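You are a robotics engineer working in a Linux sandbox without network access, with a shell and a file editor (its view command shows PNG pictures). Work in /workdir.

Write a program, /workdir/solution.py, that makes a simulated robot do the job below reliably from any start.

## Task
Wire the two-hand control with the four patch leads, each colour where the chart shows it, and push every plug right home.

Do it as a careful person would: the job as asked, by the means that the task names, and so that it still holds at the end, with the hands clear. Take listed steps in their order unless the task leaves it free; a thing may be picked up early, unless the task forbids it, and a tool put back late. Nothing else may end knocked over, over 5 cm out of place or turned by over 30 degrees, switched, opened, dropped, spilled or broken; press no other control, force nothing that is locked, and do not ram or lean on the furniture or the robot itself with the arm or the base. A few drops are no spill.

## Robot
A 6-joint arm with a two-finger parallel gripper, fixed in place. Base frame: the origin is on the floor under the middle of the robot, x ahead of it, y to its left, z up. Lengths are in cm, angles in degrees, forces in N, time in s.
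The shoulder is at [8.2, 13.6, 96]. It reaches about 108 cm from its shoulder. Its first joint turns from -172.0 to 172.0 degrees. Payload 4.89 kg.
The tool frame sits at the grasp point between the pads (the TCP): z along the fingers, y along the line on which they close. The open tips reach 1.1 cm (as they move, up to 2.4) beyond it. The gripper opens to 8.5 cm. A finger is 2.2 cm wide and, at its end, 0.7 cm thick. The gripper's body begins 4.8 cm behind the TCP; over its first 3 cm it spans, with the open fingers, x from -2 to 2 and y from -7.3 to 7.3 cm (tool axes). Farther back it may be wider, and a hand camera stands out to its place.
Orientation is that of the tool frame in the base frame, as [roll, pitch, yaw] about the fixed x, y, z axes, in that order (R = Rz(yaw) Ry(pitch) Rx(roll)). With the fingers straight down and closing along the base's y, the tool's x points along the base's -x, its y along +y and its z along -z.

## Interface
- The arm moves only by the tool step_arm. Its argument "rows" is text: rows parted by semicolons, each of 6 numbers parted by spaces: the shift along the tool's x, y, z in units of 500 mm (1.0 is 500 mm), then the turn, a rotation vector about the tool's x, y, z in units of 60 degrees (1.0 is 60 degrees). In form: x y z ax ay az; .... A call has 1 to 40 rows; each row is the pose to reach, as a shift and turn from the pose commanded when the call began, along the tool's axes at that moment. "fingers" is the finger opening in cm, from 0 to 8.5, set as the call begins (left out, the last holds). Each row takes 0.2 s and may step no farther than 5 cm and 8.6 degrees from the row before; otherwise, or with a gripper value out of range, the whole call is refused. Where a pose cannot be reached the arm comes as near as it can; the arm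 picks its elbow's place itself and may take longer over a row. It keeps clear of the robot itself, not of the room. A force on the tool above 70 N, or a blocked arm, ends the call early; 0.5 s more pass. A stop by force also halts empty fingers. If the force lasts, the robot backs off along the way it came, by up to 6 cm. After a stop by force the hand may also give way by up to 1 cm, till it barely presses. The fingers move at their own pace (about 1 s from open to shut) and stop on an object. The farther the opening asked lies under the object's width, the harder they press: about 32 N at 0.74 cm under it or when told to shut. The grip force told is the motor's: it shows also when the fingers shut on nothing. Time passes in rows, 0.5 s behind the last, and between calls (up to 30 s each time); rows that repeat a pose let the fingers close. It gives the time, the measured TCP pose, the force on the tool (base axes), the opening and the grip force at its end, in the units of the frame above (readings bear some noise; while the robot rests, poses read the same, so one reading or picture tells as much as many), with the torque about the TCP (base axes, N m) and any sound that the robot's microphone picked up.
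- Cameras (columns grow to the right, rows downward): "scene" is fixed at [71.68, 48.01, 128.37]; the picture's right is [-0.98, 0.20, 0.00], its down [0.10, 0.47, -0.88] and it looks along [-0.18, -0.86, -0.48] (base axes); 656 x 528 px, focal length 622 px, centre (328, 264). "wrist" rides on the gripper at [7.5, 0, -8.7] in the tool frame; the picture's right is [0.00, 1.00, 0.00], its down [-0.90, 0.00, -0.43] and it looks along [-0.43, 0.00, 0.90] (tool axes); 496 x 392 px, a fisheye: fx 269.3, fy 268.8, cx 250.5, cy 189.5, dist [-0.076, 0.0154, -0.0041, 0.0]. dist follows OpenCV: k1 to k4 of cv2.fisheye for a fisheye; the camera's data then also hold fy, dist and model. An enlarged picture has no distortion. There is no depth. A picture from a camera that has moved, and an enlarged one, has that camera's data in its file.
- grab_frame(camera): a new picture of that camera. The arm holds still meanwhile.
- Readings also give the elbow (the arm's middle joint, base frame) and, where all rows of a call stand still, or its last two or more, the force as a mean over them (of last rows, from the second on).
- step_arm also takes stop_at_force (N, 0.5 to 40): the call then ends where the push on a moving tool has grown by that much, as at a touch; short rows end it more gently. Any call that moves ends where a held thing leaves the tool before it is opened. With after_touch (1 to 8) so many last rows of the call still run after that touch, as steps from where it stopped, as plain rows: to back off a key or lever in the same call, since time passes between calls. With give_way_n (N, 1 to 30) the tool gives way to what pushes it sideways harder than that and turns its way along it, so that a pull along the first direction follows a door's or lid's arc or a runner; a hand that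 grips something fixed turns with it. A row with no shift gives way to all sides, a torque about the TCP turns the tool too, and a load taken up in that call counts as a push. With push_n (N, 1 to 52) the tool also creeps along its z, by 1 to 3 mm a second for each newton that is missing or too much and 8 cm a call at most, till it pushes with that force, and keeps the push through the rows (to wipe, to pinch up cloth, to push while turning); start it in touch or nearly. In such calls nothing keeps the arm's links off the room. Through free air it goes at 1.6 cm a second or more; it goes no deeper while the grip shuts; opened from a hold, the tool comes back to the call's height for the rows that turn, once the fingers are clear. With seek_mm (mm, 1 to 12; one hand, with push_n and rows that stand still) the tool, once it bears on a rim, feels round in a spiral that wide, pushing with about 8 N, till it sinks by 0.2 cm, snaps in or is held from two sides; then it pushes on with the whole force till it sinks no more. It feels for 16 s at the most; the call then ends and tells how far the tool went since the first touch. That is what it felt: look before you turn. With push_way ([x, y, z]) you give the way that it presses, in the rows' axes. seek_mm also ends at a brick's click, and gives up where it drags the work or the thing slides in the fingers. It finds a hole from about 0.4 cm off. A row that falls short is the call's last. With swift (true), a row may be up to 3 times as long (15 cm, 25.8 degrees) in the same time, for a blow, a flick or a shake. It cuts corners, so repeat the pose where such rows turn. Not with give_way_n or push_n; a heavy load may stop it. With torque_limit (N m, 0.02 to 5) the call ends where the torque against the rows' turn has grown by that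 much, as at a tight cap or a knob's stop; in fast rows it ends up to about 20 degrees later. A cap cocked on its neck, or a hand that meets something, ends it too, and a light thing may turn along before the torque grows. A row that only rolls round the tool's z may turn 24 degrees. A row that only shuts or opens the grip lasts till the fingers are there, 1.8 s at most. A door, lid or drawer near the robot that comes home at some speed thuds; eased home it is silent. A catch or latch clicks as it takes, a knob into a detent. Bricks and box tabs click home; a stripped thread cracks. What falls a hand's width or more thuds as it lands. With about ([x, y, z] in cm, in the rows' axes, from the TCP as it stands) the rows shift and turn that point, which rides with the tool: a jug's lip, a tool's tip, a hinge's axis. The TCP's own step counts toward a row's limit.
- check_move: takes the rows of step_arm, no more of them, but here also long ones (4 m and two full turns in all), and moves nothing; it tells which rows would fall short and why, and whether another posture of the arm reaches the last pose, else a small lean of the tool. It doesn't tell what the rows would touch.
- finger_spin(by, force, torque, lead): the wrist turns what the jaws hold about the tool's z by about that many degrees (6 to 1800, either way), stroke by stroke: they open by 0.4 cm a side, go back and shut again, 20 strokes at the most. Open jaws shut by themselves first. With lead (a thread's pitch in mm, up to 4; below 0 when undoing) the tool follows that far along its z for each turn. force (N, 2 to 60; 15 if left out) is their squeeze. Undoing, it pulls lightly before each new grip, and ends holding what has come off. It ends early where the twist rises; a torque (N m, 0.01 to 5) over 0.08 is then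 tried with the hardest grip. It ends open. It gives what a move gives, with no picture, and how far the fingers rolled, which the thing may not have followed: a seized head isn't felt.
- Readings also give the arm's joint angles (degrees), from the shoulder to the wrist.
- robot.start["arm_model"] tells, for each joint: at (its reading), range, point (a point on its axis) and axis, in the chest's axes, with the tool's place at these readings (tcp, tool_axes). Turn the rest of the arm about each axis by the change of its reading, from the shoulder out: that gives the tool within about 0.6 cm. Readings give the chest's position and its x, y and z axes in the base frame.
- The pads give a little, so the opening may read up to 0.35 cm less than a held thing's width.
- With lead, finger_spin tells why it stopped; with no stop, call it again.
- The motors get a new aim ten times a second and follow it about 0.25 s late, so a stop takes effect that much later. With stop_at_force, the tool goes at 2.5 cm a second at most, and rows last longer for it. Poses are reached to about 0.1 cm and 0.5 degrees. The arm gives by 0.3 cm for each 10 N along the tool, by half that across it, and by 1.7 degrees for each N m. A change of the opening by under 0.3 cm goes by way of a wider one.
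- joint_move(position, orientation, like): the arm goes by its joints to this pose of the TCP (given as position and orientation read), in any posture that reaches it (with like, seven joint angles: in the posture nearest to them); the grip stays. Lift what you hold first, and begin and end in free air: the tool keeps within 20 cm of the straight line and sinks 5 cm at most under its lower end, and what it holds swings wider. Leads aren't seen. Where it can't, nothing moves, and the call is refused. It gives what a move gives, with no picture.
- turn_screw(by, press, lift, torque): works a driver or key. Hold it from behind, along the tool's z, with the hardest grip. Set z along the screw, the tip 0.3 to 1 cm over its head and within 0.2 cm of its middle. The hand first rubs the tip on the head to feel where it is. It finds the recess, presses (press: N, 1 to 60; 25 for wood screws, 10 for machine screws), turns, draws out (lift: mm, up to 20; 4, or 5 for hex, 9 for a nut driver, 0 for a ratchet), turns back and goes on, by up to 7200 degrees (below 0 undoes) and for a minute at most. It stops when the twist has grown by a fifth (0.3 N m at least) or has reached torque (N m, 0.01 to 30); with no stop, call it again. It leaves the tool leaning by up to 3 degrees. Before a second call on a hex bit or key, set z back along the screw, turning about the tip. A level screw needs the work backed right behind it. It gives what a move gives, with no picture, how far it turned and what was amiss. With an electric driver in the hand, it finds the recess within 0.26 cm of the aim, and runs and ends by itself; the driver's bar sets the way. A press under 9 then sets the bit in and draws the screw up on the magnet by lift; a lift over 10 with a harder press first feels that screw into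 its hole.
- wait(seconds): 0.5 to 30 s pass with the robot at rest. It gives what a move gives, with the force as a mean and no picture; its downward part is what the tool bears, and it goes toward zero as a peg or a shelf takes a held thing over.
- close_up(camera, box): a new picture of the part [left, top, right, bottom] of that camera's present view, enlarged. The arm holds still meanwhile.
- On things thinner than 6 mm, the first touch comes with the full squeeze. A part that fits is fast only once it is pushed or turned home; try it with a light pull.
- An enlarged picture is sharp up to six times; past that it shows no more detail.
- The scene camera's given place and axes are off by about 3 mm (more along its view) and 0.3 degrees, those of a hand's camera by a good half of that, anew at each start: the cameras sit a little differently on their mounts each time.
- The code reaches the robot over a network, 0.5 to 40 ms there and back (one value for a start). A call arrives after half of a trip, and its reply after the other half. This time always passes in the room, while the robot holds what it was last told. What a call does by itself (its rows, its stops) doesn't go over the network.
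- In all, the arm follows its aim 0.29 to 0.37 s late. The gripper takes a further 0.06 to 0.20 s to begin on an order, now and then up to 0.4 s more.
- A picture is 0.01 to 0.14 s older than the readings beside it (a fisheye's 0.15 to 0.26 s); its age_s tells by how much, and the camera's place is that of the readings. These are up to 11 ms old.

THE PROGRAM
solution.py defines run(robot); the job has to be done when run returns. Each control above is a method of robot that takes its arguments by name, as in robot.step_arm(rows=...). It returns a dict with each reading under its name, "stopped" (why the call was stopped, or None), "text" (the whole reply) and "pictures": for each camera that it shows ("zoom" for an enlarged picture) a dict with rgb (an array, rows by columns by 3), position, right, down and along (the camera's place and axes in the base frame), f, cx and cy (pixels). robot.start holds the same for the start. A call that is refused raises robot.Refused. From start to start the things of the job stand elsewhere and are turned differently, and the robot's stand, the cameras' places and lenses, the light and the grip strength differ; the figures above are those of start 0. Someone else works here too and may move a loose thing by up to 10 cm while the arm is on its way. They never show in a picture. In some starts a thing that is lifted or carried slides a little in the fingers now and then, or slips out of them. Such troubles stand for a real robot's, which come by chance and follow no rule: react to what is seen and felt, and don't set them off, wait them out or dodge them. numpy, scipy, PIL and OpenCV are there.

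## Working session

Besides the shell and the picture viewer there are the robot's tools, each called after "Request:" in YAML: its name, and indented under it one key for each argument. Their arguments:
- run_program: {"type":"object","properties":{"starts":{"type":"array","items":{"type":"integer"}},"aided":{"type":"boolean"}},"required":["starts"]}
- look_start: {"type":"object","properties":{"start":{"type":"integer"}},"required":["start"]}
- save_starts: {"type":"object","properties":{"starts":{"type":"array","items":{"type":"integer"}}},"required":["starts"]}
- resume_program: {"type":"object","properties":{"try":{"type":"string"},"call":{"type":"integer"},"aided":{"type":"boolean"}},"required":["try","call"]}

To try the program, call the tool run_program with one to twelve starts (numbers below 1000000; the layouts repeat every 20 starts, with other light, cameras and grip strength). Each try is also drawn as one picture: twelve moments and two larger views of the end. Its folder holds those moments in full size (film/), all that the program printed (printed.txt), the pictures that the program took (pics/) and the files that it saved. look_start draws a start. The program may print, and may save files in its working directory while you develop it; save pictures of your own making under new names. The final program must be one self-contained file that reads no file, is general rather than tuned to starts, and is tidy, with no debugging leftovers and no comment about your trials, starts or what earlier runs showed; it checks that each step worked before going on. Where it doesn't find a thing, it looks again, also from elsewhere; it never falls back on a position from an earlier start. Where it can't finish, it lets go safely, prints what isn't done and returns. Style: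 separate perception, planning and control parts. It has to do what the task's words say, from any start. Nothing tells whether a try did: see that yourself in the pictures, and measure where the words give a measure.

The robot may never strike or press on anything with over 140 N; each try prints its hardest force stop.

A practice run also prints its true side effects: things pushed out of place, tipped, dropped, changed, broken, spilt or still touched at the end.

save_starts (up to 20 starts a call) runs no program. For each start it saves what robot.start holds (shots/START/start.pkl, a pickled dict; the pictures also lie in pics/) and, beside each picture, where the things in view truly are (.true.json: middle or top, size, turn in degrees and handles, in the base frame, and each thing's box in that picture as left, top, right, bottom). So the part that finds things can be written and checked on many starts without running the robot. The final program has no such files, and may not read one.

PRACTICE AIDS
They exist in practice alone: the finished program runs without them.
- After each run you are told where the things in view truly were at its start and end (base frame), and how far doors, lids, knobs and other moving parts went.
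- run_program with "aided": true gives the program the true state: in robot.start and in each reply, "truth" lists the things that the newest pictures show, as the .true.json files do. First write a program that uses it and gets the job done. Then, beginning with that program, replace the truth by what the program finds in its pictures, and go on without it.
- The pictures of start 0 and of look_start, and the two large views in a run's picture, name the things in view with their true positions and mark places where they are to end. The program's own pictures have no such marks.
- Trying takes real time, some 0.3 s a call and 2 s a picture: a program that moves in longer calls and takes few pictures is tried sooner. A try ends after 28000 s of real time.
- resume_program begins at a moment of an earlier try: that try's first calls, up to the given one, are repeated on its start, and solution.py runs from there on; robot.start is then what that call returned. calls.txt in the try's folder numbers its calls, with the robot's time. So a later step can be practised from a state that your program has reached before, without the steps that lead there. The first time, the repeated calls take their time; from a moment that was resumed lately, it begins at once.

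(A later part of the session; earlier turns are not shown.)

```bash
cd /workdir && ls && wc -l src/* dev/* && cat runs/006_start1/log.txt | head -150
```

```text
clean.py
dev
mk.sh
pics
runs
shots
solution.py
src
start0
v
  128 src/1_head.py
  437 src/2_perception.py
  243 src/3_planning.py
  411 src/4_control.py
   41 dev/base.py
   42 dev/base2.py
   35 dev/cam.py
    1 dev/cent.py
   69 dev/hooks.py
   21 dev/lay.py
   12 dev/mont.py
   11 dev/t1.py
 1451 total
[10 14s] calib 39 [0.26, -0.87, -0.79] mount [0.09, -0.07, 0.06] [-0.03, -0.01, -0.05] 0.012 frame [61.09, -32.78, 73.95] -45.06
[12 17s] chart [25.2, -10.9, 14.5]
The chart shows, from left to right: red, yellow, red, blue, black, blue, yellow, black
[14 20s] survey [-8.0, 24.0] [('red', [-11.0, 13.0], 35), ('red', [-7.0, 8.0], 35), ('yellow', [-2.0, 37.0], -15), ('yellow', [-3.0, 31.0], -15)]
[16 25s] survey [-8.0, -24.0] [('blue', [0.0, -30.0], 30), ('blue', [3.0, -35.0], 30), ('black', [-11.0, -14.0], -20), ('black', [-13.0, -19.0], -20)]
[18 28s] survey [-11.0, 13.0] [('red', [-7.0, 8.0], 35), ('red', [-11.0, 13.0], 35)]
[23 34s] loose red c[-9.59, 13.35, 0.71] h35 s-0.1 ERR[-0.16, 0.01, 0.06] dh0 ds-0.1 1.0
[23 34s] grasp (1.4, 2.6, True, [0.0, -0.0, 2.16], [-0.0, -0.0, -1.0])
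[29 43s] held (False,) red c[-9.71, 13.49, 0.62] h35 s-4.5 ERR[-0.15, 0.0, -0.14] dh0 ds-4.5 0.89 moved [0.03, 0.09, 0.3] w 1.28
[31 47s] held (False,) red c[-5.16, 15.78, 3.99] h0 s-0.9 ERR[-0.12, 0.02, -0.16] dh0 ds-5.9 0.81 moved [0.04, -0.04, 0.07] w 1.28
[31 47s] socket [0.0, -0.01, -0.04]
[34 52s] press False [-0.04, 15.97, 4.24]
[35 52s] held (True,) red c[-2.71, 15.98, 4.26] h-0 s0.6 ERR[-0.14, 0.01, -0.09] dh-0 ds-4.4 0.89 moved [-0.04, 0.0, -0.05] w 1.28
[41 64s] press True [2.16, 16.04, 3.93]
[45 70s] seat red c[-0.96, 15.99, 4.18] h0 s-0.0 ERR[-0.16, -0.05, -0.07] dh-0 ds-1.0 1.0
[47 72s] survey [-9.0, 14.0] [('red', [-6.0, 8.0], -15)]
[51 77s] loose red c[-4.83, 7.82, 0.66] h-13 s-0.4 ERR[-0.15, 0.05, -0.1] dh0 ds-0.4 1.0
[51 77s] grasp (1.2, 2.6, True, [0.0, 0.0, 2.02], [-0.03, -0.1, -0.99])
[56 84s] held (False,) red c[-4.84, 7.82, 0.57] h-13 s-3.9 ERR[-0.16, 0.05, -0.08] dh-0 ds-3.9 0.85 moved [0.01, 0.01, 0.25] w 1.26
[58 88s] held (False,) red c[-5.35, 6.79, 4.31] h-1 s-0.9 ERR[-0.11, 0.02, -0.15] dh-2 ds-4.9 0.89 moved [0.01, -0.02, 0.09] w 1.26
[58 88s] socket [0.0, -0.02, -0.01]
[62 94s] press False [0.01, 6.86, 4.12]
[63 94s] held (True,) red c[-2.69, 6.87, 4.14] h0 s0.7 ERR[-0.14, -0.04, -0.11] dh-1 ds-4.3 0.87 moved [-0.0, 0.02, -0.05] w 1.26
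[71 109s] press True [1.8, 6.77, 4.01]
[75 114s] seat red c[-0.89, 6.83, 4.19] h-0 s0.0 ERR[-0.1, -0.02, -0.06] dh-0 ds-1.0 1.0
[77 117s] survey [-11.0, -14.0] [('black', [-13.0, -19.0], -15), ('black', [-11.0, -13.0], -15)]
[81 122s] loose black c[-10.23, -13.89, 0.52] h-17 s-1.5 ERR[-0.13, 0.06, -0.13] dh-0 ds-1.5 0.92
[81 122s] grasp (1.3, 2.6, True, [0.0, 0.0, 2.06], [-0.06, -0.09, -0.99])
[87 130s] held (False,) black c[-10.12, -13.97, 0.41] h-18 s-5.2 ERR[-0.02, -0.16, -0.24] dh-1 ds-5.2 0.74 moved [-0.12, -0.08, 0.29] w 1.29
[89 134s] held (False,) black c[-5.27, -2.34, 4.01] h-0 s2.6 ERR[0.03, 0.01, -0.25] dh-1 ds-2.4 0.82 moved [0.02, 0.1, -0.15] w 1.29
[89 134s] socket [0.0, 0.0, 0.01]
[92 139s] press False [0.13, -2.45, 4.26]
[93 139s] held (True,) black c[-2.65, -2.39, 4.35] h1 s1.6 ERR[-0.03, 0.1, -0.2] dh1 ds-1.4 0.79 moved [0.09, 0.09, -0.17] w 1.29
[98 150s] press True [1.83, -2.31, 4.05]
[102 155s] seat black c[-0.89, -2.41, 4.2] h0 s0.8 ERR[-0.11, 0.08, -0.05] dh0 ds0.8 1.0
[104 157s] survey [-9.0, -9.0] [('black', [-12.0, -19.0], -60)]
[109 164s] loose black c[-11.84, -19.68, 0.57] h-57 s-1.0 ERR[-0.12, 0.0, -0.18] dh0 ds-1.0 0.91
[109 164s] grasp (1.3, 2.6, True, [0.0, -0.0, 2.05], [-0.1, -0.04, -0.99])
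[117 175s] held (False,) black c[-11.86, -19.84, 0.46] h-57 s-5.9 ERR[0.01, -0.02, -0.19] dh1 ds-5.9 0.71 moved [-0.13, 0.01, 0.35] w 1.25
[119 180s] held (False,) black c[-5.35, -16.04, 4.26] h-0 s1.6 ERR[-0.05, 0.03, -0.2] dh-2 ds-4.4 0.79 moved [0.07, -0.02, -0.09] w 1.27
[119 180s] socket [0.0, -0.01, 0.01]
[123 186s] press False [0.14, -15.87, 4.13]
[124 186s] held (True,) black c[-2.66, -15.91, 4.2] h-1 s0.3 ERR[-0.12, -0.05, -0.15] dh-2 ds-3.7 0.73 moved [0.09, -0.09, -0.09] w 1.27
[129 193s] press False [0.02, -15.95, 4.2]
[130 193s] held (True,) black c[-2.67, -15.88, 4.22] h-1 s-2.5 ERR[-0.14, -0.02, -0.14] dh-2 ds-5.5 0.71 moved [-0.0, 0.04, 0.1] w 1.24
[135 198s] !! stopped in row 3: it sank and bears again, or is held from two sides; the commanded pose is now the measured one snap
[137 206s] press True [1.82, -16.05, 3.82]
[141 212s] seat black c[-0.88, -16.01, 4.2] h-0 s1.2 ERR[-0.12, 0.05, -0.05] dh-0 ds1.2 1.0
[143 214s] survey [0.0, -30.0] [('blue', [3.0, -35.0], 30), ('blue', [0.0, -30.0], 30)]
[148 220s] loose blue c[1.02, -29.53, 0.71] h30 s0.2 ERR[-0.13, 0.03, 0.05] dh0 ds0.2 1.0
[148 220s] grasp (1.4, 2.6, True, [0.0, -0.0, 2.16], [0.0, 0.0, -1.0])
[155 230s] held (False,) blue c[0.97, -29.52, 0.64] h30 s-2.5 ERR[-0.11, -0.02, -0.11] dh-0 ds-2.5 0.77 moved [0.04, 0.06, 0.19] w 1.29
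[157 236s] held (False,) blue c[-5.29, -6.93, 4.06] h-0 s-0.6 ERR[-0.2, 0.02, -0.1] dh-0 ds-3.6 0.77 moved [0.01, -0.05, 0.05] w 1.29
[157 236s] socket [0.0, -0.01, -0.01]
[163 249s] press True [1.73, -6.8, 4.08]
[167 254s] seat blue c[-0.92, -6.79, 4.2] h-0 s0.5 ERR[-0.14, 0.08, -0.05] dh-0 ds-0.5 1.0
[169 256s] survey [-3.0, -21.0] [('blue', [-13.0, -19.0], -55)]
[173 262s] loose blue c[-12.38, -19.74, 0.61] h-52 s-0.1 ERR[-0.16, 0.01, -0.14] dh-0 ds-0.1 1.0
[173 262s] grasp (1.2, 2.6, True, [-0.0, -0.0, 2.03], [-0.08, -0.06, -0.99])
[178 270s] held (False,) blue c[-12.54, -19.91, 0.59] h-53 s-2.2 ERR[-0.11, 0.06, -0.06] dh-1 ds-2.2 0.76 moved [-0.03, -0.08, 0.14] w 1.23
[180 275s] held (False,) blue c[-5.22, 2.63, 4.13] h-0 s-0.2 ERR[-0.05, 0.03, -0.13] dh-0 ds-2.2 0.81 moved [0.01, 0.1, 0.0] w 1.23
[180 275s] socket [0.0, 0.0, 0.02]
[185 285s] press True [1.79, 2.4, 4.03]
[189 290s] seat blue c[-0.9, 2.39, 4.19] h0 s-0.5 ERR[-0.11, 0.07, -0.06] dh-0 ds-1.5 1.0
[191 294s] survey [-2.0, 37.0] [('yellow', [-3.0, 31.0], -15), ('yellow', [-2.0, 37.0], -15), ('yellow', [-15.0, 61.0], -95)]
[195 298s] loose yellow c[-1.97, 31.12, 0.67] h-13 s0.0 ERR[-0.1, 0.02, 0.02] dh-0 ds0.0 1.0
[195 298s] grasp (1.2, 2.6, True, [0.0, -0.0, 2.01], [-0.02, -0.1, -0.99])
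[203 309s] held (False,) yellow c[-1.99, 31.13, 0.62] h-14 s-2.3 ERR[-0.11, 0.03, -0.13] dh-1 ds-2.3 0.84 moved [0.02, -0.01, 0.16] w 1.27
[205 316s] held (False,) yellow c[-5.19, 11.57, 4.25] h-0 s-0.6 ERR[-0.16, 0.06, -0.1] dh-0 ds-3.6 0.79 moved [-0.01, 0.01, 0.04] w 1.27
[205 316s] socket [0.0, -0.01, -0.02]
[212 329s] press True [2.78, 11.61, 3.92]
[216 336s] seat yellow c[-0.91, 11.6, 4.19] h-0 s-0.3 ERR[-0.11, 0.08, -0.07] dh-0 ds-1.3 1.0
[218 338s] survey [-4.0, 23.0] [('yellow', [-7.0, 30.0], 45), ('yellow', [-6.0, 10.0], -10), ('yellow', [-17.0, 14.0], 140)]
[222 343s] loose yellow c[-5.89, 30.7, 0.61] h44 s-0.2 ERR[-0.2, 0.03, -0.14] dh0 ds-0.2 1.0
[222 343s] grasp (1.2, 2.6, True, [0.0, 0.0, 2.03], [0.07, -0.08, -0.99])
[230 354s] held (False,) yellow c[-5.96, 30.78, 0.58] h44 s-1.3 ERR[-0.13, -0.03, -0.17] dh-1 ds-1.3 0.82 moved [-0.0, 0.1, 0.07] w 1.3
[232 361s] held (False,) yellow c[-5.6, -11.75, 4.01] h-0 s-0.7 ERR[-0.09, 0.0, -0.15] dh-0 ds-2.7 0.81 moved [-0.0, -0.09, 0.04] w 1.3
[232 361s] socket [0.0, -0.01, 0.0]
[237 372s] press True [1.85, -11.59, 4.03]
[241 376s] seat yellow c[-0.92, -11.64, 4.18] h0 s-0.6 ERR[-0.14, 0.04, -0.07] dh-0 ds-1.6 1.0
[243 379s] seat red c[-0.95, 15.98, 4.18] h0 s-0.3 ERR[-0.15, -0.06, -0.08] dh0 ds-1.3 1.0
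[245 381s] seat yellow c[-0.94, 11.59, 4.18] h0 s-0.5 ERR[-0.14, 0.07, -0.07] dh0 ds-0.5 1.0
[247 383s] seat red c[-0.89, 6.83, 4.19] h-0 s-0.0 ERR[-0.03, 0.05, -0.06] dh-0 ds-1.0 1.0
[249 385s] seat blue c[-0.89, 2.4, 4.19] h0 s-0.4 ERR[-0.11, 0.08, -0.06] dh-0 ds-1.4 1.0
[251 387s] seat black c[-0.89, -2.41, 4.2] h0 s1.0 ERR[-0.11, 0.08, -0.05] dh0 ds1.0 1.0
[253 389s] seat blue c[-0.93, -6.81, 4.2] h-0 s0.3 ERR[-0.15, 0.06, -0.05] dh-0 ds-0.7 1.0
[255 391s] seat yellow c[-0.92, -11.58, 4.18] h0 s-0.8 ERR[-0.14, 0.1, -0.08] dh0 ds-1.8 1.0
[257 393s] seat black c[-0.87, -16.0, 4.2] h0 s1.1 ERR[-0.11, 0.06, -0.05] dh-0 ds1.1 1.0
All eight plugs are right home.
```

```bash
cd /workdir && cat src/1_head.py src/2_perception.py
```

```text
"""Wire the two-hand control with its four patch leads, as the chart shows.

Lengths are in cm, angles in degrees and forces in N.  Once the control panel is
found, everything is in the panel frame: the origin lies on the bench under the
middle of the socket face, x points into that face, y to the left and z up.
"""
import itertools
from dataclasses import dataclass

import cv2
import numpy as np
from scipy import ndimage
from scipy.optimize import least_squares
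from scipy.spatial.transform import Rotation

X, Y, Z = np.eye(3)
COLOURS = ("red", "yellow", "blue", "black")

# The panel.  Sockets are numbered from left to right, as on the chart.
SOCKETS = np.array([[0.0, y, 4.2] for y in (16.0, 11.6, 6.8, 2.4, -2.4, -6.8, -11.6, -16.0)])
SOCKET_RADIUS = 0.73
BUTTON_SPAN, BUTTON_RADIUS = 27.6, 1.1
BUTTONS_MIDDLE = np.array([4.5, 0.0, 7.8])

# Fixed parts of the workplace, each as the low and the high corner of a box.
PANEL = np.array([[0.0, -18.4, 0.0], [7.5, 18.4, 7.0]])
PANEL_FITTINGS = np.array([[2.5, -15.5, 7.0], [6.5, 15.5, 9.6]])
RAIL = np.array([[1.7, -22.5, 0.0], [5.8, 22.5, 2.2]])
SILL = np.array([[-150.0, -60.0, 22.5], [0.0, -45.0, 26.5]])
WALL = np.array([[-150.0, -90.0, -80.0], [60.0, -53.0, 150.0]])
BENCH_EDGE = -23.0

# The chart: a board that leans back, with a row of eight coloured dots.
CHART_DOT_HEIGHT, CHART_DOT_RADIUS = 14.5, 0.8
CHART_WIDTH, CHART_LENGTH, CHART_LEAN = 42.0, 29.7, 28.0
CHART_BEHIND = 23.0

# A plug, measured along its axis from the front of its body.
PLUG_RADIUS, PIN_LENGTH = 0.65, 1.8
PLUG_PROFILE = (((-3.15, 0.65), (-0.1, 0.65), 14),     # body: (place, radius) twice, samples
                ((-3.55, 0.52), (-3.25, 0.63), 5),     # shoulder
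                ((-4.5, 0.28), (-3.8, 0.385), 7))      # boot
GRIP_PLACE = -2.0

# The hand, in the tool frame.
FINGER_REACH, FINGER_HALF_WIDTH, FINGER_THICKNESS = 2.38, 1.1, 0.7
OPENING = 2.6


# ======================================================================================
# Geometry
# ======================================================================================

def unit(vector):
    vector = np.asarray(vector, float)
    return vector / np.maximum(np.linalg.norm(vector, axis=-1, keepdims=True), 1e-12)


def turn(rotation_vector):
    """Matrix of a rotation vector given in degrees."""
    return Rotation.from_rotvec(np.asarray(rotation_vector, float), degrees=True).as_matrix()


def bearing(vector):
    return float(np.degrees(np.arctan2(vector[1], vector[0])))


def hand_axes(heading=0.0, pitch=0.0, roll=0.0):
    """Tool axes with the fingers down and the camera on the side away from `heading`.

    A positive pitch points the fingers ahead, a positive roll points them to the left.
    """
    return turn(heading * Z) @ turn(roll * X) @ turn(-pitch * Y) @ np.diag([-1.0, 1.0, -1.0])


def box_distance(points, box):
    return np.linalg.norm(np.maximum(np.maximum(box[0] - points, points - box[1]), 0), axis=-1)


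@dataclass
class Pose:
    place: np.ndarray
    axes: np.ndarray

    def __call__(self, points):
        return np.asarray(points, float) @ self.axes.T + self.place

    def __matmul__(self, other):
        return Pose(self(other.place), self.axes @ other.axes)

    def inverse(self):
        return Pose(-self.place @ self.axes, self.axes.T)

    def shifted(self, shift):
        return Pose(self.place + shift, self.axes)

    def turn_to(self, other):
        """Rotation vector, in this pose's axes, that leads to the other's axes."""
        return Rotation.from_matrix(self.axes.T @ other.axes).as_rotvec(degrees=True)

    def towards(self, other, share):
        return Pose(self.place + share * (other.place - self.place),
                    self.axes @ turn(share * self.turn_to(other)))


IDENTITY = Pose(np.zeros(3), np.eye(3))


@dataclass
class Plug:
    colour: str
    front: np.ndarray       # where the pin leaves the body
    axis: np.ndarray        # the way the pin points

    def at(self, place):
        return self.front + np.multiply.outer(place, self.axis)

    @property
    def middle(self):
        return self.at(GRIP_PLACE)

    @property
    def tip(self):
        return self.at(PIN_LENGTH)

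    def carried(self, pose):
        return Plug(self.colour, pose(self.front), pose.axes @ self.axis)


# ======================================================================================
# Perception
# ======================================================================================

class View:
    """A picture with its camera model; `tool` is the hand's pose if the camera rides on it."""

    def __init__(self, picture, frame=IDENTITY, mount_error=IDENTITY, tool=None):
        left, _, right = np.linalg.svd(
            np.column_stack([picture["right"], picture["down"], picture["along"]]))
        told = Pose(np.array(picture["position"], float), left @ right)
        self.pose = frame.inverse() @ told @ mount_error
        self.rgb = np.asarray(picture["rgb"], np.float32)
        self.focal = np.array([picture["f"], picture.get("fy", picture["f"])], float)
        self.centre = np.array([picture["cx"], picture["cy"]], float) - 0.5
        self.fisheye = np.array(picture["dist"], float) if picture.get("model") == "fisheye" else None
        self.tool = tool

    def _stretch(self, angle):
        return np.polyval(np.r_[self.fisheye[::-1], 1.0], angle ** 2)

    def project(self, points, pose=None):
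        local = (pose or self.pose).inverse()(points)
        side, depth = local[..., :2], local[..., 2:]
        if self.fisheye is None:
            return side / np.maximum(depth, 1e-3) * self.focal + self.centre
        angle = np.arctan2(np.linalg.norm(side, axis=-1, keepdims=True), depth)
        angle = np.minimum(angle, 1.5)
        return unit(side) * angle * self._stretch(angle) * self.focal + self.centre

    def ray(self, pixels):
        side = (np.asarray(pixels, float) - self.centre) / self.focal
        radius = np.linalg.norm(side, axis=-1, keepdims=True)
        angle = np.arctan(radius)
        if self.fisheye is not None:
            for _ in range(15):
                angle = np.minimum(radius / self._stretch(angle), 1.5)
        return np.concatenate([unit(side) * np.sin(angle), np.cos(angle)], -1) @ self.pose.axes.T

    def at_height(self, points, height):
        """Slide points along their lines of sight to the given height."""
        rays = points - self.pose.place
        return self.pose.place + rays * (height - self.pose.place[2]) / rays[..., 2:]

    def shows(self, points):
        """Which points lie within the picture and are not hidden by the hand."""
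        pixels = self.project(points)
        shown = np.all((pixels > 1) & (pixels < np.array(self.rgb.shape[1::-1]) - 2), -1)
        if self.fisheye is not None:
            shown &= np.linalg.norm((pixels - self.centre) / self.focal, axis=-1) < 0.93
        if self.tool is not None:
            to_tool = self.tool.inverse()
            eye = to_tool(self.pose.place)
            rays = to_tool(points) - eye
            passing = eye + rays * (1.4 - eye[0]) / np.minimum(rays[..., :1], -1e-3)
            half_width = OPENING / 2 + np.interp(passing[..., 2], [-4.5, -1.0, 2.6], [7.5, 2.8, 1.6])
            shown &= (passing[..., 2] > 2.6) | (np.abs(passing[..., 1]) > half_width)
        return shown

    def in_line_with(self, points, box):
        """Which points have a line of sight that meets the box, before or behind them."""
        rays = points - self.pose.place + 1e-9
        low, high = (box[0] - self.pose.place) / rays, (box[1] - self.pose.place) / rays
        return np.minimum(low, high).max(-1) < np.maximum(low, high).min(-1)


def sample(image, pixels):
    """Bilinear lookup at a two-dimensional array of (column, row) pairs."""
    return cv2.remap(image, pixels.astype(np.float32), None, cv2.INTER_LINEAR,
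                     borderMode=cv2.BORDER_REPLICATE)


def ramp(value, low, high):
    return np.clip((value - low) / (high - low), 0, 1)


def ring_mean(image, inner, outer):
    """Mean over a ring (radii in pixels) round each pixel."""
    span = np.arange(-int(outer), int(outer) + 1)
    radius = np.hypot(*np.meshgrid(span, span))
    kernel = ((radius >= inner) & (radius <= outer)).astype(np.float32)
    return cv2.filter2D(image.astype(np.float32), -1, kernel / kernel.sum())


def plane_grid(origin, first, second, half_first, half_second, step):
    """Points of a rectangle in space; rows run along `first`, columns along `second`."""
    rows = np.arange(-half_first, half_first + step / 2, step)
    columns = np.arange(-half_second, half_second + step / 2, step)
    return origin + rows[:, None, None] * first + columns[None, :, None] * second


def hues(rgb):
    """How strongly each pixel is red, yellow and blue, in grey levels."""
    red, green, blue = np.moveaxis(rgb, -1, 0)
    return {"red": red - np.maximum(green, blue) - np.maximum(green - blue, 0),
            "yellow": np.minimum(red, green) - blue,
            "blue": blue - np.maximum(red, green)}


def colour_maps(rgb, ground):
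    """For each lead colour a map from 0 to 1; `ground` is the brightness of the backdrop."""
    bright = rgb.max(-1)
    maps = {name: ramp(hue / (bright + 12), 0.18, 0.32) for name, hue in hues(rgb).items()}
    maps["black"] = ramp(bright / (ground + 1), 0.62, 0.48) * (1 - np.max(list(maps.values()), 0))
    return maps


def find_edges(image, pixels, normals, reach):
    """Steepest fall of the image along each normal: its offset in pixels, and its size."""
    offsets = np.arange(-reach - 3, reach + 3.1, 0.5)
    profiles = sample(image, pixels[:, None] + offsets[None, :, None] * normals[:, None])
    fall = -ndimage.gaussian_filter1d(profiles, 2.0, axis=1, order=1, mode="nearest")
    peaks = (fall[:, 1:-1] >= fall[:, :-2]) & (fall[:, 1:-1] > fall[:, 2:])
    merit = fall[:, 1:-1] * peaks * np.exp(-0.5 * (offsets[1:-1] / reach) ** 2)
    rows, best = np.arange(len(pixels)), merit.argmax(1) + 1
    before, top, after = fall[rows, best - 1], fall[rows, best], fall[rows, best + 1]
    fine = np.clip(0.5 * (after - before) / np.maximum(2 * top - before - after, 1e-9), -1, 1)
    return offsets[best] + 0.5 * fine, 8 * top * peaks[rows, best - 1]


# ---------------------------------------------------------------------------- the panel

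def find_panel(view):
    """Rough panel frame from the two green buttons in a view in the base frame, or None."""
    red, green, blue = np.moveaxis(cv2.GaussianBlur(view.rgb, (0, 0), 0.8), -1, 0)
    mask = ((2 * green - red - blue) / (green + 15) > 0.48) & (green > 1.1 * np.maximum(red, blue))
    count, labels, stats, middles = cv2.connectedComponentsWithStats(mask.astype(np.uint8))
    blobs = []
    for label in range(1, count):
        if 12 <= stats[label, cv2.CC_STAT_AREA] <= 3000:
            ray = view.ray(middles[label])
            spread = view.ray(np.argwhere(labels == label)[:, ::-1]) - ray
            if ray[2] < -0.05:
                blobs.append((ray / -ray[2], 2 * np.sqrt(np.linalg.eigvalsh(np.cov(spread.T))[-1])))
    best, best_misfit = None, 0.35
    for pair in itertools.combinations(blobs, 2):
        drop = BUTTON_SPAN / np.linalg.norm(pair[0][0] - pair[1][0])
        misfit = max(abs(np.log(drop * np.linalg.norm(ray) * size / BUTTON_RADIUS))
                     for ray, size in pair)
        first, second = (view.pose.place + drop * ray for ray, _ in pair)
        if misfit < best_misfit and 55 < first[2] < 105:
            best, best_misfit = (first, second), misfit
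    if best is None:
        return None
    middle, inward = np.mean(best, 0), np.cross(best[0] - best[1], Z)
    axes = turn(bearing(inward * np.sign(inward @ middle)) * Z)
    return Pose(middle - axes @ BUTTONS_MIDDLE, axes)


def find_socket(view, guess, reach, between_fingers=False):
    """Middle of the socket disc within `reach` of the guess, on the face's plane, or None."""
    if not (between_fingers or view.shows(guess)):
        return None
    step = 0.05
    shade = -np.log(view.rgb.min(-1) + 25)
    grid = plane_grid(guess, Z, Y, reach + 1.2, reach + 1.2, step)
    flat = sample(shade, view.project(grid))
    merit = ring_mean(flat, 0.4 / step, 0.68 / step) - ring_mean(flat, 0.8 / step, 1.05 / step)
    merit[np.linalg.norm(grid - guess, axis=-1) > reach] = -1
    middle = grid[np.unravel_index(merit.argmax(), merit.shape)]
    angles = np.linspace(0, 2 * np.pi, 40, endpoint=False)
    spokes = np.outer(np.cos(angles), Y) + np.outer(np.sin(angles), Z)
    design = np.column_stack([spokes[:, 1:], np.ones(len(angles))])
    for _ in range(2):
        rim = view.project(middle + SOCKET_RADIUS * spokes)
        outward = (view.project(middle + (SOCKET_RADIUS + 0.01) * spokes) - rim) / 0.01
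        scale = np.linalg.norm(outward, axis=1)
        offsets, sizes = find_edges(shade, rim, unit(outward), 0.12 * scale.mean())
        fit = least_squares(lambda p: design @ p - offsets / scale, np.zeros(3),
                            loss="cauchy", f_scale=0.02)
        middle = middle + np.r_[0, fit.x[:2]]
    agreeing = (np.abs(fit.fun) < 0.04) & (sizes > 0.15)
    return middle if agreeing.mean() > 0.85 and abs(fit.x[2]) < 0.08 else None


def find_sockets(view, reach):
    """Sightings (view, socket number, pixel) of all the sockets that the view shows."""
    found = ((number, find_socket(view, socket, reach)) for number, socket in enumerate(SOCKETS))
    return [(view, number, view.project(middle)) for number, middle in found if middle is not None]


def calibrate(sightings):
    """Corrections of the panel frame and of the camera's mount, and what misfit remains."""
    def corrections(p):
        return Pose(p[:3], turn(p[3] * Z)), Pose(p[4:7], turn(p[7:]))

    def misfits(p):
        panel, mount = corrections(p)
        return np.concatenate([
            (view.project(panel(SOCKETS[number]), view.pose @ mount) - pixel) / view.focal
            * np.linalg.norm(SOCKETS[number] - view.pose.place)
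            for view, number, pixel in sightings])

    fit = least_squares(lambda p: np.r_[misfits(p) / 0.02, p[4:] / 0.2], np.zeros(10), loss="soft_l1")
    return (*corrections(fit.x), float(np.sqrt(np.mean(misfits(fit.x) ** 2))))


# ---------------------------------------------------------------------------- the chart

def read_chart(view):
    """The colours of the chart's eight dots from left to right and their places, or None."""
    step = 0.1
    grid = plane_grid(np.array([CHART_BEHIND, 0, CHART_DOT_HEIGHT]), turn(CHART_LEAN * Y) @ Z, Y,
                      18, 55, step)
    rgb = cv2.GaussianBlur(sample(view.rgb, view.project(grid)), (0, 0), 0.7)
    darkest = rgb.min(-1)
    paper = cv2.morphologyEx(darkest, cv2.MORPH_CLOSE, np.ones((35, 35), np.uint8))
    ink = ramp(darkest / (paper + 1), 0.75, 0.5) * view.shows(grid)
    radius = CHART_DOT_RADIUS / step
    core = ring_mean(ink, 0, 0.75 * radius)
    merit = core + 0.5 * ring_mean(ink, 0, 1.2 * radius) - ring_mean(ink, 1.45 * radius, 1.9 * radius)
    peaks = (merit == ndimage.maximum_filter(merit, int(3 * radius))) & (core > 0.85) & (merit > 0.85)
    dots = sorted(map(tuple, np.argwhere(peaks)), key=lambda dot: -dot[1])
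    tints = {name: ring_mean(hue / (rgb.max(-1) + 12), 0, 0.5 * radius)
             for name, hue in hues(rgb).items()}
    tints["black"] = np.full(core.shape, 0.2)
    places = np.array(dots, float)
    for first, last in itertools.combinations(range(len(dots)), 2):
        way = unit(places[last] - places[first])
        aside = np.abs((places - places[first]) @ [way[1], -way[0]])
        row = [dots[k] for k in range(first, last + 1) if aside[k] < 0.5 * radius]
        if len(row) != len(SOCKETS):
            continue
        gaps = np.diff(np.array(row) @ way)
        colours = [max(COLOURS, key=lambda name: tints[name][dot]) for dot in row]
        if gaps.max() < 1.6 * gaps.min() and sorted(colours) == sorted(2 * COLOURS):
            return colours, view.at_height(np.array([grid[dot] for dot in row]), CHART_DOT_HEIGHT)
    return None


# ---------------------------------------------------------------------------- the plugs

def top_view(view, middle, half_size, seated):
    """Colour maps on a level grid round `middle`, without the panel and its seated plugs."""
    grid = plane_grid(middle, X, Y, half_size, half_size, 0.1)
    rgb = sample(cv2.GaussianBlur(view.rgb, (0, 0), 0.6), view.project(grid))
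    usable = view.shows(grid)
    for box in [PANEL, PANEL_FITTINGS] + [SOCKETS[k] + [[-3.8, -0.7, -0.4], [0, 0.7, 0.4]]
                                          for k in seated]:
        usable &= ~view.in_line_with(grid, box)
    ground = cv2.morphologyEx(cv2.blur(rgb[..., 1], (3, 3)), cv2.MORPH_CLOSE, np.ones((55, 55), np.uint8))
    return grid, {name: (share * usable).astype(np.float32)
                  for name, share in colour_maps(rgb, ground).items()}


def spot_plugs(grid, share, colour):
    """Plug shapes in one colour map of a top view, as (merit, plug), the best first."""
    step = grid[1, 0, 0] - grid[0, 0, 0]
    seeds = np.argwhere((ring_mean(share, 0, 0.45 / step) > 0.6) & (ring_mean(share, 0, 1.8 / step) < 0.85))
    seeds = seeds[seeds.sum(1) % 2 == 0]
    seeds = seeds[::len(seeds) // 6000 + 1]
    if not len(seeds):
        return []
    headings = np.radians(np.arange(0, 360, 5))

    def patch(alongs, asides):
        along, aside = (v.ravel() / step for v in np.meshgrid(np.subtract(alongs, GRIP_PLACE), asides))
        return np.array([sample(share, seeds[:, None, ::-1] + np.column_stack(
            [along * np.sin(h) + aside * np.cos(h), along * np.cos(h) - aside * np.sin(h)])).mean(1)
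            for h in headings])

    body = patch(np.linspace(-3.2, -0.2, 9), [-0.42, 0, 0.42])
    boot = patch(np.linspace(-5.2, -3.7, 5), [-0.08, 0.08])
    flanks = patch(np.linspace(-3.0, 0.0, 6), [-1.05, 1.05])
    neck = patch([-5.0, -4.6, -4.2], [-0.6, 0.6])
    ahead = patch([0.6, 1.0, 1.4], [-0.4, 0, 0.4])
    merit = (body + 0.4 * boot - 0.7 * flanks - 0.4 * neck - 0.6 * ahead) / 1.4
    found = []
    while merit.max() > 0.62:
        heading, seed = np.unravel_index(merit.argmax(), merit.shape)
        axis = np.array([np.cos(headings[heading]), np.sin(headings[heading]), 0])
        found.append((float(merit.max()), Plug(colour, grid[tuple(seeds[seed])] - GRIP_PLACE * axis, axis)))
        apart = (seeds - seeds[seed]) * step
        merit[:, (np.abs(apart @ axis[:2]) < 3) & (np.abs(apart @ [-axis[1], axis[0]]) < 0.9)] = 0
    return found


def plug_outline(plug, eye):
    """Points of the plug's outline as seen from `eye`, and the outline's direction there.

    Each direction runs so that the plug lies on the same hand of it.
    """
    offset = eye - plug.front
    ahead = offset @ plug.axis
    near = unit(offset - ahead * plug.axis)
    side = np.cross(plug.axis, near)
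    points, directions = [], []
    for (start, start_radius), (end, end_radius), count in PLUG_PROFILE:
        slope = (end_radius - start_radius) / (end - start)
        cosine = np.clip((start_radius + slope * (ahead - start)) / (offset @ near), -0.95, 0.95)
        for sign in (1, -1):
            spoke = cosine * near + sign * np.sqrt(1 - cosine ** 2) * side
            points.append(plug.at(np.linspace(start, end, count))
                          + np.outer(np.linspace(start_radius, end_radius, count), spoke))
            directions.append(np.tile(sign * (plug.axis + slope * spoke), (count, 1)))
    angles = np.radians([-58, -50, -42, -34, -26, 26, 34, 42, 50, 58])[:, None]
    crown = near if ahead < 0 else -near
    points.append(plug.front + PLUG_RADIUS * (np.cos(angles) * crown + np.sin(angles) * side))
    directions.append(np.sin(angles) * crown - np.cos(angles) * side)
    return np.concatenate(points), np.concatenate(directions)


def plug_contrast(view, colour):
    """An image that falls by about 1 from a plug of this colour to what is round it."""
    rgb = cv2.GaussianBlur(view.rgb, (0, 0), 1.0)
    if colour == "black":
        return -np.log(rgb.max(-1) + 20) * np.float32(1.6)
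    return np.sqrt(np.maximum(hues(rgb)[colour], 0) + 12) / np.float32(4)


def fit_plug(views, guess, slack, reaches=(0.4, 0.2, 0.1, 0.06)):
    """Fit the plug's outline to the edges in the views.

    `slack(plug)` gives the misfits, in standard deviations, with what else is known of
    it.  Returns the plug and the share of its outline that lies on edges.
    """
    contrasts = [plug_contrast(view, guess.colour) for view in views]
    across = unit(np.cross(guess.axis, views[0].pose.place - guess.front))
    upward = np.cross(across, guess.axis)

    def posed(p):
        axis = unit(guess.axis + p[3] * across + p[4] * upward)
        return Plug(guess.colour, guess.middle + p[:3] - GRIP_PLACE * axis, axis)

    def edges_in(view, contrast, plug, reach):
        points, directions = plug_outline(plug, view.pose.place)
        pixels = view.project(points)
        normals = unit(view.project(points + 0.01 * directions) - pixels)[:, ::-1] * [-1, 1]
        scale = view.focal[0] / (view.pose.inverse()(plug.middle)[2])
        offsets, sizes = find_edges(contrast, pixels, normals, np.clip(reach * scale, 1, 150))
        return view, pixels + offsets[:, None] * normals, normals / scale, ramp(sizes, 0.12, 0.4)

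    def gaps(p, edges):
        plug = posed(p)
        return np.concatenate([
            np.sum((view.project(plug_outline(plug, view.pose.place)[0]) - found) * normals, 1) + p[5]
            for view, found, normals, _ in edges])

    state = np.zeros(6)
    for reach in reaches:
        edges = [edges_in(view, contrast, posed(state), reach) for view, contrast in zip(views, contrasts)]
        weights = np.concatenate([edge[3] for edge in edges])

        def misfits(p):
            gap = gaps(p, edges)
            softened = gap / np.sqrt(1 + (gap / (0.4 * reach)) ** 2)
            return np.r_[weights * softened / max(0.02, 0.15 * reach), slack(posed(p)), p[5] / 0.005]

        state = least_squares(misfits, state, method="lm", max_nfev=120).x
    return posed(state), float(np.mean((np.abs(gaps(state, edges)) < 0.05) & (weights > 0)))


def near_to(guess, place, angle):
    """Slack for `fit_plug`: near the guess; `place` may differ for x, y and z."""
    return lambda plug: np.r_[(plug.middle - guess.middle) / place,
                              (plug.axis - guess.axis) / np.radians(angle)]


def cross_sightings(views, plugs):
    """The plug in space whose level images in two views are given."""
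    eyes = [view.pose.place for view in views]
    normals = [unit(np.cross(plug.front - eye, plug.axis)) for plug, eye in zip(plugs, eyes)]
    axis = unit(np.cross(*normals))
    axis *= np.sign(axis @ plugs[0].axis)
    rays = [unit(plug.middle - eye) for plug, eye in zip(plugs, eyes)]
    lengths = np.linalg.lstsq(np.column_stack([rays[0], -rays[1]]), eyes[1] - eyes[0], rcond=None)[0]
    middle = np.mean([eye + length * ray for eye, length, ray in zip(eyes, lengths, rays)], 0)
    if axis @ plugs[0].axis < 0.6:
        axis = plugs[0].axis
    return Plug(plugs[0].colour, middle - GRIP_PLACE * axis, axis)


def measure_loose_plug(views, guess, seated):
    """Exact pose of the loose plug near the guess from two close views, or None."""
    sightings = []
    for view in views:
        grid, maps = top_view(view, guess.middle, 8, seated)
        sightings.append([plug for _, plug in spot_plugs(grid, maps[guess.colour], guess.colour)[:2]])
    starts = [cross_sightings(views, pair) for pair in itertools.product(*sightings)
              if pair[0].axis @ pair[1].axis > 0.6]
    starts.sort(key=lambda plug: np.linalg.norm(plug.middle - guess.middle))
    best, best_share = None, 0.6
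    for start in starts + sightings[0] + sightings[1] + [guess]:
        if best_share < 0.8 and -0.5 < start.middle[2] < 12:
            plug, share = fit_plug(views, start, near_to(start, 2.0, 30))
            in_socket = any(np.linalg.norm(plug.front - SOCKETS[k]) < 0.8 for k in seated)
            if share > best_share and plug.middle[2] > 0.3 and not in_socket:
                best, best_share = plug, share
    return best


def measure_held_plug(view, held, on_face):
    """The plug between the fingers, in the tool frame, or None; `held` is how it last lay."""
    to_tool = view.tool.inverse()
    in_hand = near_to(held, np.array([0.3, 0.05, 0.05]), np.array([3, 1, 3]))

    def slack(plug):
        return np.r_[in_hand(plug.carried(to_tool)), on_face * plug.tip[0] / 0.03]

    plug, share = fit_plug([view], held.carried(view.tool), slack)
    return plug.carried(to_tool) if share > 0.3 else None


def measure_seated_plug(view, home):
    """The plug that sticks in a socket, or None; `home` is how it lies when right in."""
    plug, share = fit_plug([view], home, near_to(home, np.array([1.0, 0.1, 0.03]), 2))
    return plug if share > 0.6 else None


class Clutter:
    """Tells which points may be taken up by something: those that no view shows as bare."""

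    def __init__(self, views):
        self.views = views
        self.masks = [self._covered(view) for view in views]

    @staticmethod
    def _covered(view):
        rgb = cv2.GaussianBlur(view.rgb, (0, 0), 1.5)
        tint = (rgb + 8) / (rgb + 8).sum(-1, keepdims=True)
        greenish = (tint[..., 1] > 0.345) & (tint[..., 1] > tint[..., 0] + 0.02)
        bench = greenish if greenish.any() else ~greenish
        ground = np.median(rgb[bench][:, 1])
        leads = np.max(list(colour_maps(rgb, 0.85 * ground).values()), 0) > 0.5
        foreign = np.linalg.norm(tint - np.median(tint[bench], 0), axis=-1) > 0.045
        return np.dstack([leads | foreign, leads]).astype(np.float32)

    def fills(self, points):
        filled, seen = np.ones(len(points), bool), np.zeros(len(points), bool)
        for view, mask in zip(self.views, self.masks):
            anything, leads = sample(mask, view.project(points)[None])[0].T > 0.5
            shown = view.shows(points)
            filled &= np.where(view.in_line_with(points, PANEL), leads, anything) | ~shown
            seen |= shown
        return filled & seen
```

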